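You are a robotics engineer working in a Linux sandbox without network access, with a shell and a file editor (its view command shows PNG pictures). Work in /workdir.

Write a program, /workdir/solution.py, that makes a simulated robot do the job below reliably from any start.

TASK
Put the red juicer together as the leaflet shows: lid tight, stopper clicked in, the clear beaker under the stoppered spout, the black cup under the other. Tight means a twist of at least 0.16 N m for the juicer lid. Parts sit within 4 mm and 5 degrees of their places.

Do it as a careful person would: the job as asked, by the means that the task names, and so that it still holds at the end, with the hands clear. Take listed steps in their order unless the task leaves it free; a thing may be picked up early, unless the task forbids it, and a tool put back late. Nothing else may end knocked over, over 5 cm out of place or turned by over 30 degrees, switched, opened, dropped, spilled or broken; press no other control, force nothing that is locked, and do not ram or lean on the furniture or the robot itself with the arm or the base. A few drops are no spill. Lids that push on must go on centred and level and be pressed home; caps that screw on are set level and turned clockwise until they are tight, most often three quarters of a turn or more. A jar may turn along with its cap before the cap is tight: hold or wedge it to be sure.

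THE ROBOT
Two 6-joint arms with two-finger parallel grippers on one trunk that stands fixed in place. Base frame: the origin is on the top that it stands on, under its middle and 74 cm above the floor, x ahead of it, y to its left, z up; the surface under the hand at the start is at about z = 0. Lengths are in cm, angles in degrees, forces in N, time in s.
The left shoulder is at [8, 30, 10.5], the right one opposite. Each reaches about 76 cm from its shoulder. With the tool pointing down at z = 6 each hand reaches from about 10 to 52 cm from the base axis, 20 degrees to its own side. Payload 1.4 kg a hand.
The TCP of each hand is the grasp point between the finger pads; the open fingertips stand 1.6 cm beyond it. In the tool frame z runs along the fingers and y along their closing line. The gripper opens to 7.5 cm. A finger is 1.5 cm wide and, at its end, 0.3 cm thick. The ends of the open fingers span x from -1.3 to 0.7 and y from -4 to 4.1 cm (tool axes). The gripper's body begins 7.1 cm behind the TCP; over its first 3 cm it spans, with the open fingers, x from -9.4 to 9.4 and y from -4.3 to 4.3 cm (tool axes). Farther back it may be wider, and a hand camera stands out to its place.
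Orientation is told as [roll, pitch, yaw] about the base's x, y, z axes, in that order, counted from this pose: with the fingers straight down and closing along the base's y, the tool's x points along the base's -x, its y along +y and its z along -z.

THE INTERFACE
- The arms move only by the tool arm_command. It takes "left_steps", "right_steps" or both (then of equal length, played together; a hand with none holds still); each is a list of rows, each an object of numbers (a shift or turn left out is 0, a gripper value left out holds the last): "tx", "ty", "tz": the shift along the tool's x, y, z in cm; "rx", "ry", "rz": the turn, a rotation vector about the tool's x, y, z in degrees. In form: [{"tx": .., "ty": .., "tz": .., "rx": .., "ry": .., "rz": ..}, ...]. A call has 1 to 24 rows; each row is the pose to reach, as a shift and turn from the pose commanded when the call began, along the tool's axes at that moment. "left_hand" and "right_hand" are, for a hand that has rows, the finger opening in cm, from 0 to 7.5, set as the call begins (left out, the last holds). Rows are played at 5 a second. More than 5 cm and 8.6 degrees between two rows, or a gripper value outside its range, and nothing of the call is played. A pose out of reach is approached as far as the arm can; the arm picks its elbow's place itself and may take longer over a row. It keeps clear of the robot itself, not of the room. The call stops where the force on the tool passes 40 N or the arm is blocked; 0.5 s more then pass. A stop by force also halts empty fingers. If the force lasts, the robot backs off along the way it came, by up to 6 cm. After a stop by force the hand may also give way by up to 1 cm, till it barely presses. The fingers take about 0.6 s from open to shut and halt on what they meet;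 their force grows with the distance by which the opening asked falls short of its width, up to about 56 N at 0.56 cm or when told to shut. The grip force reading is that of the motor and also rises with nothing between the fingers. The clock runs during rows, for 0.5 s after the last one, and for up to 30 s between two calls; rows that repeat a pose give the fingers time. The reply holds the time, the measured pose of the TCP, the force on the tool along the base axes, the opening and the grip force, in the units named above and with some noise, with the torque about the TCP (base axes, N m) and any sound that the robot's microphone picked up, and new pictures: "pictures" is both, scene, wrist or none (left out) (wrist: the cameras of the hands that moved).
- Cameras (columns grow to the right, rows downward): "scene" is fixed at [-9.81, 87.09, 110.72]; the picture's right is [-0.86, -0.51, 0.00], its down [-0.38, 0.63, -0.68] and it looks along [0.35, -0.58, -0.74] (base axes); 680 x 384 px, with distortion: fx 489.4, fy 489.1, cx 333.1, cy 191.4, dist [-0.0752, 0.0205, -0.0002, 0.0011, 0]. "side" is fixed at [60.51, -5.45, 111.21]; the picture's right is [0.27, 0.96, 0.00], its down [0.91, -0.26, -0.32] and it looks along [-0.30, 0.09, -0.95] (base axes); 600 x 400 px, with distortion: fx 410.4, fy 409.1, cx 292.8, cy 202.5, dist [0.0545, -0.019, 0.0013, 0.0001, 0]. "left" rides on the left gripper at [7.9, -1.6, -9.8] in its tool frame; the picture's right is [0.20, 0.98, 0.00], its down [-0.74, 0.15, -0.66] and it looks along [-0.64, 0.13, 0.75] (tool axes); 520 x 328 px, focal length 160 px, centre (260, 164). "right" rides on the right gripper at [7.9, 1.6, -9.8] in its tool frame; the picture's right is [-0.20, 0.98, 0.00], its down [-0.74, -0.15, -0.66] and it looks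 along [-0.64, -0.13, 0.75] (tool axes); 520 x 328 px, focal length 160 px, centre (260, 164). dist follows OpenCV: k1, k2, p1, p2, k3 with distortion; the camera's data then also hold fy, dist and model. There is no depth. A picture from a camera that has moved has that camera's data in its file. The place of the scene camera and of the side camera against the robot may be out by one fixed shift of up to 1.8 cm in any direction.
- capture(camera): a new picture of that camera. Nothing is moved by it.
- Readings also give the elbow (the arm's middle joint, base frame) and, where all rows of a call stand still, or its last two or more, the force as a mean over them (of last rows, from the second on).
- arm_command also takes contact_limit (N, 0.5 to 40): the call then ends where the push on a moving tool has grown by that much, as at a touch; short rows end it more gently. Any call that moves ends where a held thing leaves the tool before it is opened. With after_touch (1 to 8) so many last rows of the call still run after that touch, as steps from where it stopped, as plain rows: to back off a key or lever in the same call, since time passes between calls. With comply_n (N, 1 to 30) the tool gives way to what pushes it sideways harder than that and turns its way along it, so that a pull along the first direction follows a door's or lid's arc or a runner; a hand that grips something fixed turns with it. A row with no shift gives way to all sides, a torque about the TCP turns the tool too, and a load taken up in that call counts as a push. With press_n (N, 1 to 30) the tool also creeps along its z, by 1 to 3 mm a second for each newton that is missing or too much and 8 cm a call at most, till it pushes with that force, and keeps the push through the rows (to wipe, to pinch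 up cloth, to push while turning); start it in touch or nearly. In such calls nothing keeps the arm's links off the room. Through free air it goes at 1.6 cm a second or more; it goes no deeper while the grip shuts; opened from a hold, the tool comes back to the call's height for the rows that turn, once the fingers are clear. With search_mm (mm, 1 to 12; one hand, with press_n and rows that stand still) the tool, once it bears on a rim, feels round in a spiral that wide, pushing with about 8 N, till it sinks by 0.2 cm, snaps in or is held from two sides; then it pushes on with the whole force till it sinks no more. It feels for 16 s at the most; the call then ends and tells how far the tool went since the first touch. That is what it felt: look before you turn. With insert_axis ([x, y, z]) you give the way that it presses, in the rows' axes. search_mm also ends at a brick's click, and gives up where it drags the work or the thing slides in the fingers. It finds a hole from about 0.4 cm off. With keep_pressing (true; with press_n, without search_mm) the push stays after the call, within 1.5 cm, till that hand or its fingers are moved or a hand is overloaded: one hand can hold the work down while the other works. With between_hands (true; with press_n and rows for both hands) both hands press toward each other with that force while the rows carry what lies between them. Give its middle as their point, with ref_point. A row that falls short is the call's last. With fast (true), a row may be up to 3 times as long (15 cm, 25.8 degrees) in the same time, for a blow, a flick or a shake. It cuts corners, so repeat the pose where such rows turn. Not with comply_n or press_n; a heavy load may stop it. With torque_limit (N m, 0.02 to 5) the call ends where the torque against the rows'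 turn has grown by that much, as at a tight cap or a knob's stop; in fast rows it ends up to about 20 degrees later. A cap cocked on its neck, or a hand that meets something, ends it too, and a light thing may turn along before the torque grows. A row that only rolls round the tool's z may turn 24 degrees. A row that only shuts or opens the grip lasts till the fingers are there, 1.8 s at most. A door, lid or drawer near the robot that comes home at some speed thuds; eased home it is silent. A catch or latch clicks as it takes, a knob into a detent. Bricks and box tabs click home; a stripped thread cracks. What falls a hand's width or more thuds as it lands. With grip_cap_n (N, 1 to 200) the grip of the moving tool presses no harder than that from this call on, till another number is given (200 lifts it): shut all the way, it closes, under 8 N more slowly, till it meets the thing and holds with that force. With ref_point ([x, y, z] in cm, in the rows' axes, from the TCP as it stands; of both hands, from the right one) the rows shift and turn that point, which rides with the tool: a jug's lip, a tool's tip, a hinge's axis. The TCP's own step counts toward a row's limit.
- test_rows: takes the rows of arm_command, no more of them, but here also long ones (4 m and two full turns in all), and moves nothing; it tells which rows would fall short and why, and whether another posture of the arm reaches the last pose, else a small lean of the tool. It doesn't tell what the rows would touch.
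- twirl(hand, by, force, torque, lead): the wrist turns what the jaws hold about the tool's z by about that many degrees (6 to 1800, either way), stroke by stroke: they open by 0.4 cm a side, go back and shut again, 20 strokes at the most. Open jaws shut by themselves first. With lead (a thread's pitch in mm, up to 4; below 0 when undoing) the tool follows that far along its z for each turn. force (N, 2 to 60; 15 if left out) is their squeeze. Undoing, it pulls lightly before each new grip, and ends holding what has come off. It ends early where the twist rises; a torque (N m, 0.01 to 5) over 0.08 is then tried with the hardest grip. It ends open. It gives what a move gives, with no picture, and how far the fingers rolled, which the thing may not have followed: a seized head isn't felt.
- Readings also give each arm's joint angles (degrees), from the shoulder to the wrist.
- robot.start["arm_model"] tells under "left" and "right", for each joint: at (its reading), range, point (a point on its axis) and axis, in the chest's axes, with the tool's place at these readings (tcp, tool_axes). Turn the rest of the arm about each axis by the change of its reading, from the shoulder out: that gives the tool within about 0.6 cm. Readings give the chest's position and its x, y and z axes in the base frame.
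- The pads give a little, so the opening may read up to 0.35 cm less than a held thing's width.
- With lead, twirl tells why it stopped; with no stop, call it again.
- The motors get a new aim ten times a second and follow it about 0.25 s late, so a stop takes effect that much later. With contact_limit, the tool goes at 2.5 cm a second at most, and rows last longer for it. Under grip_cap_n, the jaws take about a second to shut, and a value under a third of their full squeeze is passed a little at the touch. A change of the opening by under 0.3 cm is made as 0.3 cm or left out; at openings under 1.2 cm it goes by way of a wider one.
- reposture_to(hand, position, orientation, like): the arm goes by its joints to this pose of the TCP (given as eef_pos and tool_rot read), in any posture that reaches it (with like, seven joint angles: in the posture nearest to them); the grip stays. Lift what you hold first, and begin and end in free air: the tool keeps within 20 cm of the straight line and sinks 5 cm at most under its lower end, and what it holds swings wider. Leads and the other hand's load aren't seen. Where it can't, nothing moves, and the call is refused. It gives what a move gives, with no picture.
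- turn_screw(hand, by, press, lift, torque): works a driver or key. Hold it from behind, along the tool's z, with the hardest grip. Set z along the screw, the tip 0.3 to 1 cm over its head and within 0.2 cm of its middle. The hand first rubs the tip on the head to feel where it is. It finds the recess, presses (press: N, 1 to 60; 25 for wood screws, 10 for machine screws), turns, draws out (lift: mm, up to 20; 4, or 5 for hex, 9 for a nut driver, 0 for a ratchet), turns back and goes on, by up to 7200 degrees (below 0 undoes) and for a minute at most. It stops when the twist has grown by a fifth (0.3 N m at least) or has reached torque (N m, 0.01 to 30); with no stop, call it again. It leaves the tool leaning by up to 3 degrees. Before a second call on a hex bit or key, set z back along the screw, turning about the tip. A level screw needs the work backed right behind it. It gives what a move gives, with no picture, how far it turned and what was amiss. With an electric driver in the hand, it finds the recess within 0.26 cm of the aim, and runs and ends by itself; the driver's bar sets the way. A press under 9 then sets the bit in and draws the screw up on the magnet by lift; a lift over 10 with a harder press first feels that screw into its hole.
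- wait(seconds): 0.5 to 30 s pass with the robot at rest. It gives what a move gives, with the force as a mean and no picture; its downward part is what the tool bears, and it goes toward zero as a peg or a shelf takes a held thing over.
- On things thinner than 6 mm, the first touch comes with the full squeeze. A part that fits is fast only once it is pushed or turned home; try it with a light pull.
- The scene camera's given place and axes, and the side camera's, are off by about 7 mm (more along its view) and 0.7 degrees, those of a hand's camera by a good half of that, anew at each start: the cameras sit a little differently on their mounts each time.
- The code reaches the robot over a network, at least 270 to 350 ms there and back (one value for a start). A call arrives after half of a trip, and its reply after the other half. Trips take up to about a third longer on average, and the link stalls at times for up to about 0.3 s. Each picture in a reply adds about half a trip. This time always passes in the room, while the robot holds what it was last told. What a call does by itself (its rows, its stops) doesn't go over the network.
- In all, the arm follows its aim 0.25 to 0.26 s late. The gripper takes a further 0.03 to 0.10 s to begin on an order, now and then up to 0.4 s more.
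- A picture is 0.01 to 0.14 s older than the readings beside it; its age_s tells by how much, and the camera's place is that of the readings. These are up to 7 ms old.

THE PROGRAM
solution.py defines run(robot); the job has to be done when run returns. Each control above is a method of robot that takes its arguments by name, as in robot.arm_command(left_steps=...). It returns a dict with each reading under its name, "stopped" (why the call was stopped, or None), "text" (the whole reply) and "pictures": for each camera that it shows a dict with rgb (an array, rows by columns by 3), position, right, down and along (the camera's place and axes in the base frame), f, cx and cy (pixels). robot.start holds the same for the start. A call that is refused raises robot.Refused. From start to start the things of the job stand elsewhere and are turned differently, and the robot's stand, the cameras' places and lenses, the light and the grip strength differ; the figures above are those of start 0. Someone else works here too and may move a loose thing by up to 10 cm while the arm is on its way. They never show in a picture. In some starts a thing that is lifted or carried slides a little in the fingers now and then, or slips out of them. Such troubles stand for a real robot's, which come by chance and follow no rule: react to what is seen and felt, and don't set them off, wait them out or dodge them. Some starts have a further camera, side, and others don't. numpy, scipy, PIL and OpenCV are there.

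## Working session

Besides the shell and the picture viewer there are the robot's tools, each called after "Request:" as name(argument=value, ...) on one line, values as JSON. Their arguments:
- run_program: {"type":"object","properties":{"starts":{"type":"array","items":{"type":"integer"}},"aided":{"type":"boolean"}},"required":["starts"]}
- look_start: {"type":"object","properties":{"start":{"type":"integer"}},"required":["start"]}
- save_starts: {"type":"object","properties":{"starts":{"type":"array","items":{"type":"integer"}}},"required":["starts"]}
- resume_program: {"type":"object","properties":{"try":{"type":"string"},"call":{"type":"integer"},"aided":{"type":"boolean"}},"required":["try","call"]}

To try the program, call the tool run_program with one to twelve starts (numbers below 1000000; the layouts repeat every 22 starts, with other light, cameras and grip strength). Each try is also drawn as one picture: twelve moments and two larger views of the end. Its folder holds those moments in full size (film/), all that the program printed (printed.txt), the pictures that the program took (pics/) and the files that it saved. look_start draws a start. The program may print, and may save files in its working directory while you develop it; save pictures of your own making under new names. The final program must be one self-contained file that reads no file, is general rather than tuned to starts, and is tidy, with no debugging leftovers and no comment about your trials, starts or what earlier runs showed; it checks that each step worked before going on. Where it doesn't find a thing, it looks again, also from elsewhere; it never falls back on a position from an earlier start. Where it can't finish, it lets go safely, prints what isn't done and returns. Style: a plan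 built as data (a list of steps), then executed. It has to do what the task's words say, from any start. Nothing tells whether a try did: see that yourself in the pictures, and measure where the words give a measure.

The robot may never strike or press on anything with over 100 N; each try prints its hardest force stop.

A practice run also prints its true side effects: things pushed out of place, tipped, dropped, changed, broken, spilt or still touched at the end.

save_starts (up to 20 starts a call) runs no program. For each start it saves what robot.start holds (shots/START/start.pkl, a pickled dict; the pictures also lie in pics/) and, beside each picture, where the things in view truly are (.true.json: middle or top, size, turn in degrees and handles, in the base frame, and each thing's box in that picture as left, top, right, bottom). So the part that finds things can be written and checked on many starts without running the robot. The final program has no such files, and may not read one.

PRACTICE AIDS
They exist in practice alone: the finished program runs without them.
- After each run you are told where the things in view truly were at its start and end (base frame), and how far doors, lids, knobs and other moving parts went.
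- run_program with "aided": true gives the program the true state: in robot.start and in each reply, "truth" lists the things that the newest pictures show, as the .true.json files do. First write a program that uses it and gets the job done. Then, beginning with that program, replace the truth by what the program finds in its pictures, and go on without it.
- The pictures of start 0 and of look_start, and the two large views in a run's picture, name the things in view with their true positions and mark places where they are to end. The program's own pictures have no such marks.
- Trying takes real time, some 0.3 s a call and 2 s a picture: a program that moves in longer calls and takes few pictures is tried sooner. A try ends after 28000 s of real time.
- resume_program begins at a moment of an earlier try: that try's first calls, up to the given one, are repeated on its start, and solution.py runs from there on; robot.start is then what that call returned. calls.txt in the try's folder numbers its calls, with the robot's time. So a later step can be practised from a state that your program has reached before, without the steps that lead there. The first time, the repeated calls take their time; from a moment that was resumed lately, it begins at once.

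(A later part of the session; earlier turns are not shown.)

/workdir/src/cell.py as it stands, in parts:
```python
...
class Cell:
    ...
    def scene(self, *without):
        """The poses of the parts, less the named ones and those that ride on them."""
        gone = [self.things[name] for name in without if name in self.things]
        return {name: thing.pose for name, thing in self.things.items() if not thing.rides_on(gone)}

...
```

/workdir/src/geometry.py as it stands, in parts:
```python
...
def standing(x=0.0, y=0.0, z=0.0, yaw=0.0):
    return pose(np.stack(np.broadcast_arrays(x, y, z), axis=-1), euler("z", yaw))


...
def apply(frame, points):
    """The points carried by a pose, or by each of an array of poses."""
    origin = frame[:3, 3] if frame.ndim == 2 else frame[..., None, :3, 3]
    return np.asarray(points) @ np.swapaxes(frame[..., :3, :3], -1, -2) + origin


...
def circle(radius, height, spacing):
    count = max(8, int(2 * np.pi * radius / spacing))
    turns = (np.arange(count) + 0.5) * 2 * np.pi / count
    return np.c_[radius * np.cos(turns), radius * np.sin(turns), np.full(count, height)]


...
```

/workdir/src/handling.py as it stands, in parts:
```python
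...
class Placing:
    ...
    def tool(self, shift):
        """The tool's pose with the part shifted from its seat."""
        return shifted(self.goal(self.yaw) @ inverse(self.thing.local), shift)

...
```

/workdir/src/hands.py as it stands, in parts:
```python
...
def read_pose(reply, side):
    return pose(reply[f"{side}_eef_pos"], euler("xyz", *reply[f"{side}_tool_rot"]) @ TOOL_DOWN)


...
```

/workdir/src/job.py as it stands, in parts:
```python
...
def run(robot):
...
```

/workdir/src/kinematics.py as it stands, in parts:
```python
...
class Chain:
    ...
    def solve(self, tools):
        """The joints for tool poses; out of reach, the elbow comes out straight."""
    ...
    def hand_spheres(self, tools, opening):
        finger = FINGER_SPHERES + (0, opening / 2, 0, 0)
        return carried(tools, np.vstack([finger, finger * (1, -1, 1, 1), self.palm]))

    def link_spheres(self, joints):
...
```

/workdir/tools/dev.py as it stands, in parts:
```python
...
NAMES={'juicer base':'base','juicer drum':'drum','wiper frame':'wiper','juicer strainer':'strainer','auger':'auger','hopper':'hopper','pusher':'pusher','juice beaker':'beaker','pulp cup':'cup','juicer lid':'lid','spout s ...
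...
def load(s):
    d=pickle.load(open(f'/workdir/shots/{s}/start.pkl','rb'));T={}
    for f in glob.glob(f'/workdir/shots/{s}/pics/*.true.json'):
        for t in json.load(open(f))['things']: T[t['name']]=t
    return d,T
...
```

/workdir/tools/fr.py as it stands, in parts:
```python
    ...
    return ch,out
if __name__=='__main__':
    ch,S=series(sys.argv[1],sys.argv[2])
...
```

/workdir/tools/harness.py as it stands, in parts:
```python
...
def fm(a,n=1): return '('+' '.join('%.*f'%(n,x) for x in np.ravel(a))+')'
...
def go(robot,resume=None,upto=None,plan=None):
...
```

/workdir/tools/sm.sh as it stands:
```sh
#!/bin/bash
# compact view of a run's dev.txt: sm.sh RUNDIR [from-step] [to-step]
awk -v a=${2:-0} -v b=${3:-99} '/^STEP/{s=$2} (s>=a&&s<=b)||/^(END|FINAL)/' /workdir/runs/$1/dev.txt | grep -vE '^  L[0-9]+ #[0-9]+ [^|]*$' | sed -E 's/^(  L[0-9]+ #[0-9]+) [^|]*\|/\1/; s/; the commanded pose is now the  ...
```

```bash
cd /workdir
cat tools/mont.py; tools/py - <<'E'
from harness import *
L=pickle.load(open('/workdir/runs/020_start4/log.pkl','rb'))
last=None
for n,m,kw,r in L:
    for t in r.get('truth',[]) or []:
        if t['name']=='pulp cup' and (t['centre'],t['tilt'])!=last: last=(t['centre'],t['tilt']);print(n,m,last)
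for n,m,kw,r in L[184:215]:
    if m=='arm_command':
        s='left' if 'left_steps' in kw else 'right';print(n,s,len(kw[s+'_steps']),r[s+'_eef_pos'],r[s+'_tool_rot'],r[s+'_force'])
E
```

```text
import sys,cv2,numpy as np
# mont.py out cols scale [r] files...
out,cols,sc=sys.argv[1],int(sys.argv[2]),float(sys.argv[3]);fs=sys.argv[4:];rot=fs[0]=='r'
if rot: fs=fs[1:]
ims=[]
for f in fs:
    im=cv2.imread(f)
    if rot: im=im[::-1,::-1]
    im=cv2.resize(im,None,fx=sc,fy=sc,interpolation=cv2.INTER_CUBIC if sc>1 else cv2.INTER_AREA)
    cv2.putText(im,f.split('/')[-1][:-4],(5,18),0,0.55,(0,255,255),1); ims.append(im)
H=max(i.shape[0] for i in ims);W=max(i.shape[1] for i in ims)
ims=[cv2.copyMakeBorder(i,0,H-i.shape[0],0,W-i.shape[1],0) for i in ims]
while len(ims)%cols: ims.append(np.zeros_like(ims[0]))
cv2.imwrite('/workdir/view/'+out,np.vstack([np.hstack(ims[i:i+cols]) for i in range(0,len(ims),cols)]))
1 arm_command ([36.6, -37.5, 5.3], 0)
189 arm_command ([40.5, -33.9, 5.0], 61)
191 arm_command ([40.1, -34.6, 4.0], 77)
192 arm_command ([39.1, -35.9, 3.2], 87)
195 arm_command ([38.6, -36.1, 3.6], 82)
197 arm_command ([36.3, -34.4, 3.3], 87)
186 left 19 [25.94, 49.48, 26.86] [-3.4, -66.2, 47.4] [0.7, 0.7, 0.2]
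187 right 16 [48.74, -25.58, 13.73] [6.8, -59.6, 44.0] [2.2, -1.6, 0.5]
189 right 7 [51.82, -22.25, 8.55] [5.0, -59.8, 46.3] [-0.3, 0.5, 1.0]
191 right 5 [51.61, -22.15, 5.1] [5.7, -59.0, 47.4] [-3.2, -0.2, 1.0]
192 right 1 [51.57, -22.29, 5.15] [6.1, -59.1, 47.0] [0.2, 0.3, 0.2]
193 right 1 [51.75, -22.24, 5.43] [5.3, -59.6, 48.2] [-0.2, 0.6, -0.2]
194 right 2 [51.78, -22.21, 5.45] [5.2, -59.5, 48.3] [-0.5, 0.2, 0.7]
195 right 5 [51.45, -22.19, 7.29] [7.8, -58.3, 46.0] [-0.4, 0.0, -2.9]
197 right 24 [50.73, 1.37, 28.44] [2.0, -59.2, 37.0] [0.9, 1.7, 1.3]
198 right 1 [50.93, 1.58, 27.57] [2.0, -58.5, 37.0] [-1.7, -1.2, -1.0]
200 right 4 [51.39, 1.78, 26.76] [3.3, -57.9, 36.2] [-0.3, -0.1, -1.5]
201 right 1 [51.62, 1.9, 26.86] [3.4, -58.6, 36.5] [-2.3, -1.4, -2.4]
202 right 1 [51.58, 1.86, 26.93] [4.0, -58.7, 35.9] [-0.1, 0.1, -1.3]
203 right 3 [51.61, 1.84, 25.74] [3.8, -58.3, 36.1] [-2.6, -2.4, -4.2]
204 right 3 [51.47, 1.76, 24.73] [4.0, -58.2, 35.9] [2.3, 2.0, 0.8]
205 right 3 [51.47, 1.75, 24.4] [4.0, -59.6, 35.8] [0.2, 0.3, 0.2]
206 right 3 [51.44, 1.82, 24.34] [3.8, -59.7, 36.0] [-2.0, -2.7, 1.4]
207 right 2 [51.41, 1.83, 24.38] [4.1, -59.6, 35.8] [-3.2, -2.0, -5.0]
208 right 2 [51.71, 1.95, 24.85] [3.9, -60.9, 35.9] [0.9, 0.0, 0.1]
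209 right 9 [48.32, -0.8, 33.27] [4.0, -61.5, 35.7] [0.7, 0.1, -0.1]
211 right 17 [24.89, -48.26, 25.02] [1.2, -60.5, -45.6] [1.1, 0.7, 1.0]
212 left 17 [45.89, 1.5, 33.13] [-19.6, -74.5, 27.1] [-0.5, 0.5, -1.0]
214 left 6 [50.22, 1.73, 29.25] [-19.6, -76.5, 26.7] [-2.0, 0.4, -0.5]
```

View /workdir/runs/020_start4/film.png

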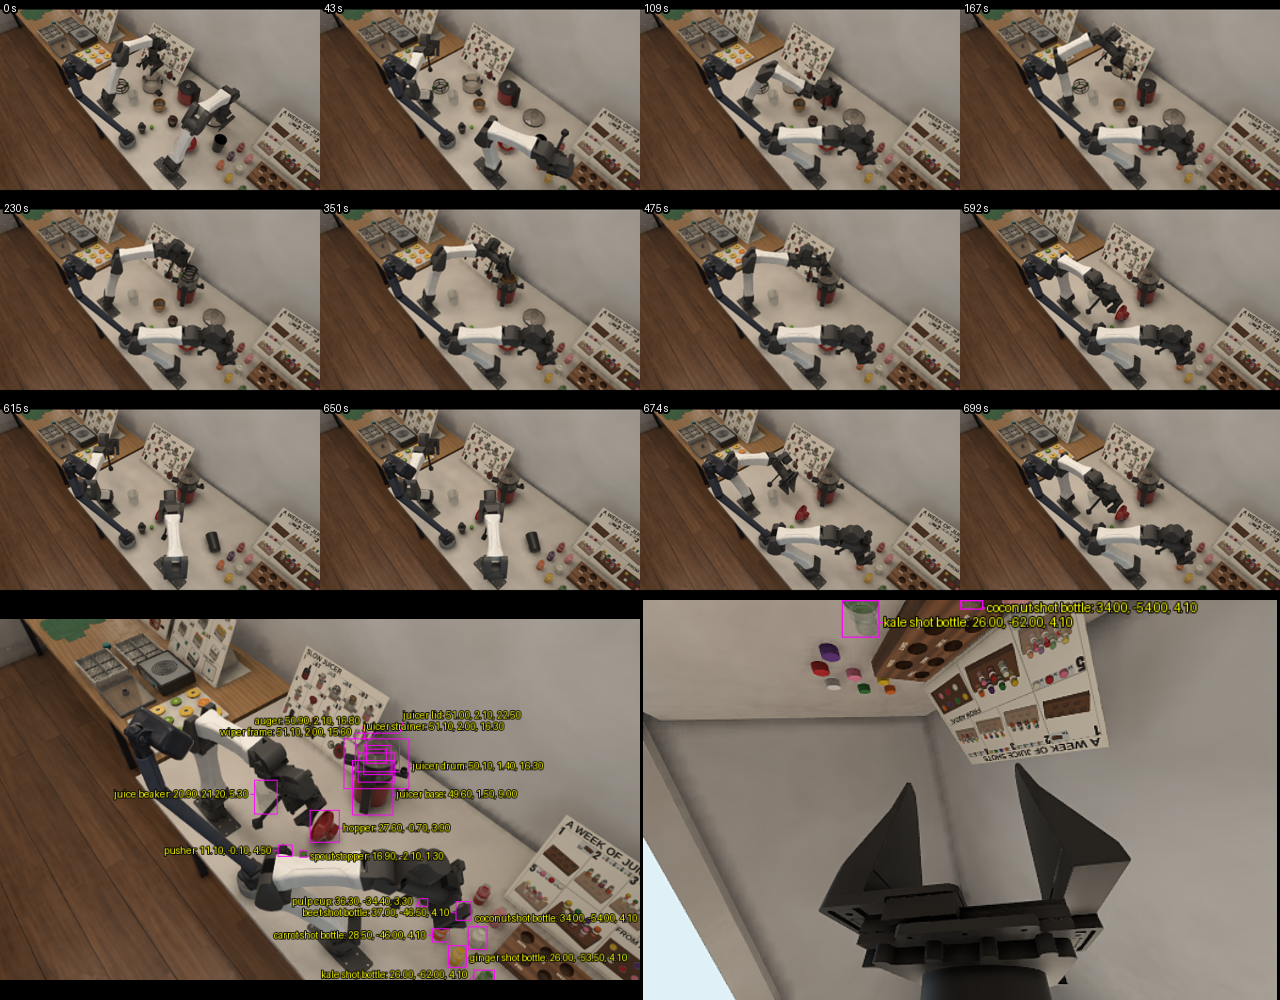

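```bash
cd /workdir && tools/py - <<'E'
from harness import *
L=pickle.load(open('/workdir/runs/020_start4/log.pkl','rb'))
for n,m,kw,r in L[252:287]:
    if m=='arm_command':
        s='left' if 'left_steps' in kw else 'right';t=[t for t in r['truth'] if t['name']=='hopper']
        if n in(254,255,257) or n>281: print(n,s,len(kw[s+'_steps']),r[s+'_eef_pos'],r[s+'_tool_rot'],r[s+'_force'],r[s+'_grip_width'],r[s+'_grip_force'],t and (t[0]['centre'],t[0]['tilt']),r.get('heard'))
print([{k:round(v,1) for k,v in x.items()} for x in L[284][2]['left_steps'][-1:]])
L=pickle.load(open('/workdir/runs/020_start12/log.pkl','rb'));c=pickle.load(open('/workdir/runs/020_start12/ck10.pkl','rb'));h=c.hands[0];ch=h.tool.chain
for n,m,kw,r in L:
    if any('reach' in k for k in r):
        T=read_pose(r,'left');q=ch.solve(T);S=np.vstack([ch.hand_spheres(T,4.5),ch.link_spheres(q)]);o=c.hands[1];q2=o.tool.chain.solve(read_pose(r,'right'))
        out=[]
        for nm,O in (('mast',MAST_SPHERES),('col',o.tool.chain.column),('links',o.tool.chain.link_spheres(q2))):
            D=cdist(S[:,:3],O[:,:3])-S[:,3:]-O[:,3];i,j=np.unravel_index(D.argmin(),D.shape);out.append('%s %.1f %s %s'%(nm,D.min(),fm(S[i],0),fm(O[j],0)))
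        print(n,[v for k,v in r.items() if 'reach' in k][0][-52:-20],fm(T[:3,3]),*out)
E
```

```text
254 left 2 [26.24, -20.86, 6.87] [-9.7, -61.9, -30.5] [0.0, 1.0, -0.3] 0.33 49.7 ([24.1, -24.4, 2.6], 1) None
255 left 5 [26.28, -20.64, 8.82] [-7.5, -60.8, -32.4] [0.4, 1.8, -1.5] 0.33 50.2 ([24.1, -24.1, 4.4], 1) None
257 left 23 [51.39, 7.5, 34.36] [-9.6, -63.1, -4.5] [-2.8, 1.8, -4.6] 0.33 50.1 ([51.0, 2.5, 30.6], 2) None
282 left 3 [51.7, 7.27, 32.71] [-7.3, -64.0, -6.3] [-1.7, 2.5, -0.5] 0.33 49.9 ([51.4, 2.3, 29.0], 2) None
283 left 3 [51.71, 7.24, 32.69] [-6.7, -63.6, -6.8] [-1.6, 2.8, -2.0] 0.33 49.8 ([51.4, 2.3, 28.9], 2) None
284 left 4 [51.65, 7.06, 32.79] [-4.8, -61.6, -8.7] [-1.4, 0.3, -1.6] 0.33 50.0 ([51.2, 2.2, 28.9], 1) None
285 left 18 [32.21, -1.68, 10.17] [-8.1, -62.8, -23.3] [0.7, 0.5, 2.4] 0.0 34.6 ([27.8, -0.7, 3.9], 56) None
286 left 2 [32.22, -1.65, 10.18] [-8.0, -62.7, -23.4] [0.2, 0.3, 0.7] 1.5 0.1 ([27.6, -0.7, 3.9], 57) None
287 left 9 [28.55, 0.47, 18.22] [-7.5, -62.5, -23.8] [0.5, -1.5, 0.1] 1.5 0.0 ([27.6, -0.7, 3.9], 57) None
[{'tx': 29.0, 'ty': -11.9, 'tz': -3.8, 'rx': 15.8, 'ry': -0.2, 'rz': 6.9}]
306 t the robot's body; short by 0.6 (13.6 -23.0 5.5) mast 6.8 (8 -2 28 5) (-6 0 22 4) col 2.1 (10 -23 12 1) (6 -30 10 5) links 2.1 (11 -24 13 1) (5 -29 14 4)
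307 t the robot's body; short by 1.2 (13.6 -23.0 5.5) mast 6.8 (8 -2 28 5) (-6 0 22 4) col 2.1 (10 -23 12 1) (6 -30 10 5) links 2.1 (11 -24 13 1) (5 -29 14 4)
308 t the robot's body; short by 1.1 (13.6 -23.0 5.5) mast 6.8 (8 -2 28 5) (-6 0 22 4) col 2.1 (10 -23 12 1) (6 -30 10 5) links 2.1 (11 -24 13 1) (5 -29 14 4)
309 t the robot's body; short by 1.1 (13.6 -23.0 5.4) mast 6.8 (8 -2 28 5) (-6 0 22 4) col 2.1 (10 -23 12 1) (6 -30 10 5) links 2.2 (11 -24 13 1) (5 -29 14 4)
326 meet the other arm; short by 1.1 (9.2 -15.3 14.8) mast 1.8 (1 -6 17 2) (-3 0 15 4) col 7.9 (8 -18 14 0) (6 -30 10 5) links 3.1 (6 -11 32 4) (-2 -22 32 6)
332 meet the other arm; short by 1.2 (8.9 -14.6 14.4) mast 0.9 (1 -5 16 2) (-3 0 15 4) col 8.5 (8 -17 14 0) (6 -30 10 5) links 3.3 (5 -10 32 4) (-5 -19 30 6)
333 t the robot's body; short by 0.9 (9.8 -19.2 7.5) mast 4.7 (6 -2 29 5) (-7 0 25 4) col 3.6 (9 -22 7 0) (6 -30 6 5) links 2.4 (8 -21 18 1) (2 -27 18 4)
334 t the robot's body; short by 3.4 (9.8 -19.2 7.5) mast 4.7 (6 -2 29 5) (-7 0 25 4) col 3.6 (9 -22 7 0) (6 -30 6 5) links 2.4 (8 -21 18 1) (2 -27 18 4)
335 t the robot's body; short by 3.4 (9.8 -19.2 7.5) mast 4.7 (6 -2 29 5) (-7 0 25 4) col 3.6 (9 -22 7 0) (6 -30 6 5) links 2.4 (8 -21 18 1) (2 -27 18 4)
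336 t the robot's body; short by 3.4 (9.8 -19.2 7.5) mast 4.7 (6 -2 29 5) (-7 0 25 4) col 3.6 (9 -22 7 0) (6 -30 6 5) links 2.4 (8 -21 18 1) (2 -27 18 4)
347 t the robot's body; short by 0.9 (9.8 -19.1 7.6) mast 3.5 (4 -8 8 2) (0 0 6 4) col 4.0 (8 -21 7 0) (6 -30 6 5) links 2.4 (7 -20 18 1) (2 -27 18 4)
348 t the robot's body; short by 3.3 (9.8 -19.1 7.6) mast 3.5 (4 -8 8 2) (0 0 6 4) col 4.0 (8 -21 7 0) (6 -30 6 5) links 2.4 (7 -20 18 1) (2 -27 18 4)
349 t the robot's body; short by 3.2 (9.8 -19.1 7.6) mast 3.5 (4 -8 8 2) (0 0 6 4) col 4.0 (8 -21 7 0) (6 -30 6 5) links 2.4 (7 -20 18 1) (2 -27 18 4)
350 t the robot's body; short by 3.0 (9.8 -19.1 7.6) mast 3.4 (4 -8 8 2) (0 0 6 4) col 4.0 (8 -21 7 0) (6 -30 6 5) links 2.5 (7 -20 18 1) (2 -27 18 4)
```

```bash
cd /workdir && cat > tools/map.py <<'E'
from harness import *
def cmap(c,out,xr=(0,75),yr=(-75,75),k=7,extra=()):
    im=np.full((int((xr[1]-xr[0])*k),int((yr[1]-yr[0])*k),3),255,np.uint8);P=lambda p:(int((yr[1]-p[1])*k),int((xr[1]-p[0])*k))
    D=c.clutter.data
    for p in D[np.argsort(D[:,2])]: cv2.circle(im,P(p),int(.7*k),(int(max(0,230-p[2]*14)),)*2+(255,),-1)
    for n,F in c.scene().items():
        for p in apply(F,PARTS[n].skin): cv2.circle(im,P(p),1,(200,80,0),-1)
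        cv2.putText(im,n[:3],P(F[:3,3]),0,.45,(0,0,0))
    for t in c.robot.truth.values():
        if t['name'] not in NAMES:
            for x in (-1,1):
                for y in (-1,1): cv2.circle(im,P(apply(standing(*t['centre'][:2],0,t['yaw']),(x*t['size'][0]/2,y*t['size'][1]/2,0))),2,(0,160,0),-1)
    for p in extra: cv2.circle(im,P(p),2,(255,0,255),-1)
    for s in (-30,0,30): cv2.circle(im,P((8 if s else 0,s)),5*k,(90,90,90),1)
    if out: cv2.imwrite('/workdir/view/'+out,im)
    return im
def ck(run,k): return pickle.load(open(glob.glob('/workdir/runs/%s/ck%d.pkl'%(run,k))[0],'rb'))
if __name__=='__main__':
    cv2.imwrite('/workdir/view/map.png',np.vstack([cmap(ck(a.split(':')[0],int(a.split(':')[1])),None,k=6) for a in sys.argv[1:]]))
E
tools/py tools/map.py 020_start1:10 020_start0:1
```

```text
(no output)
```

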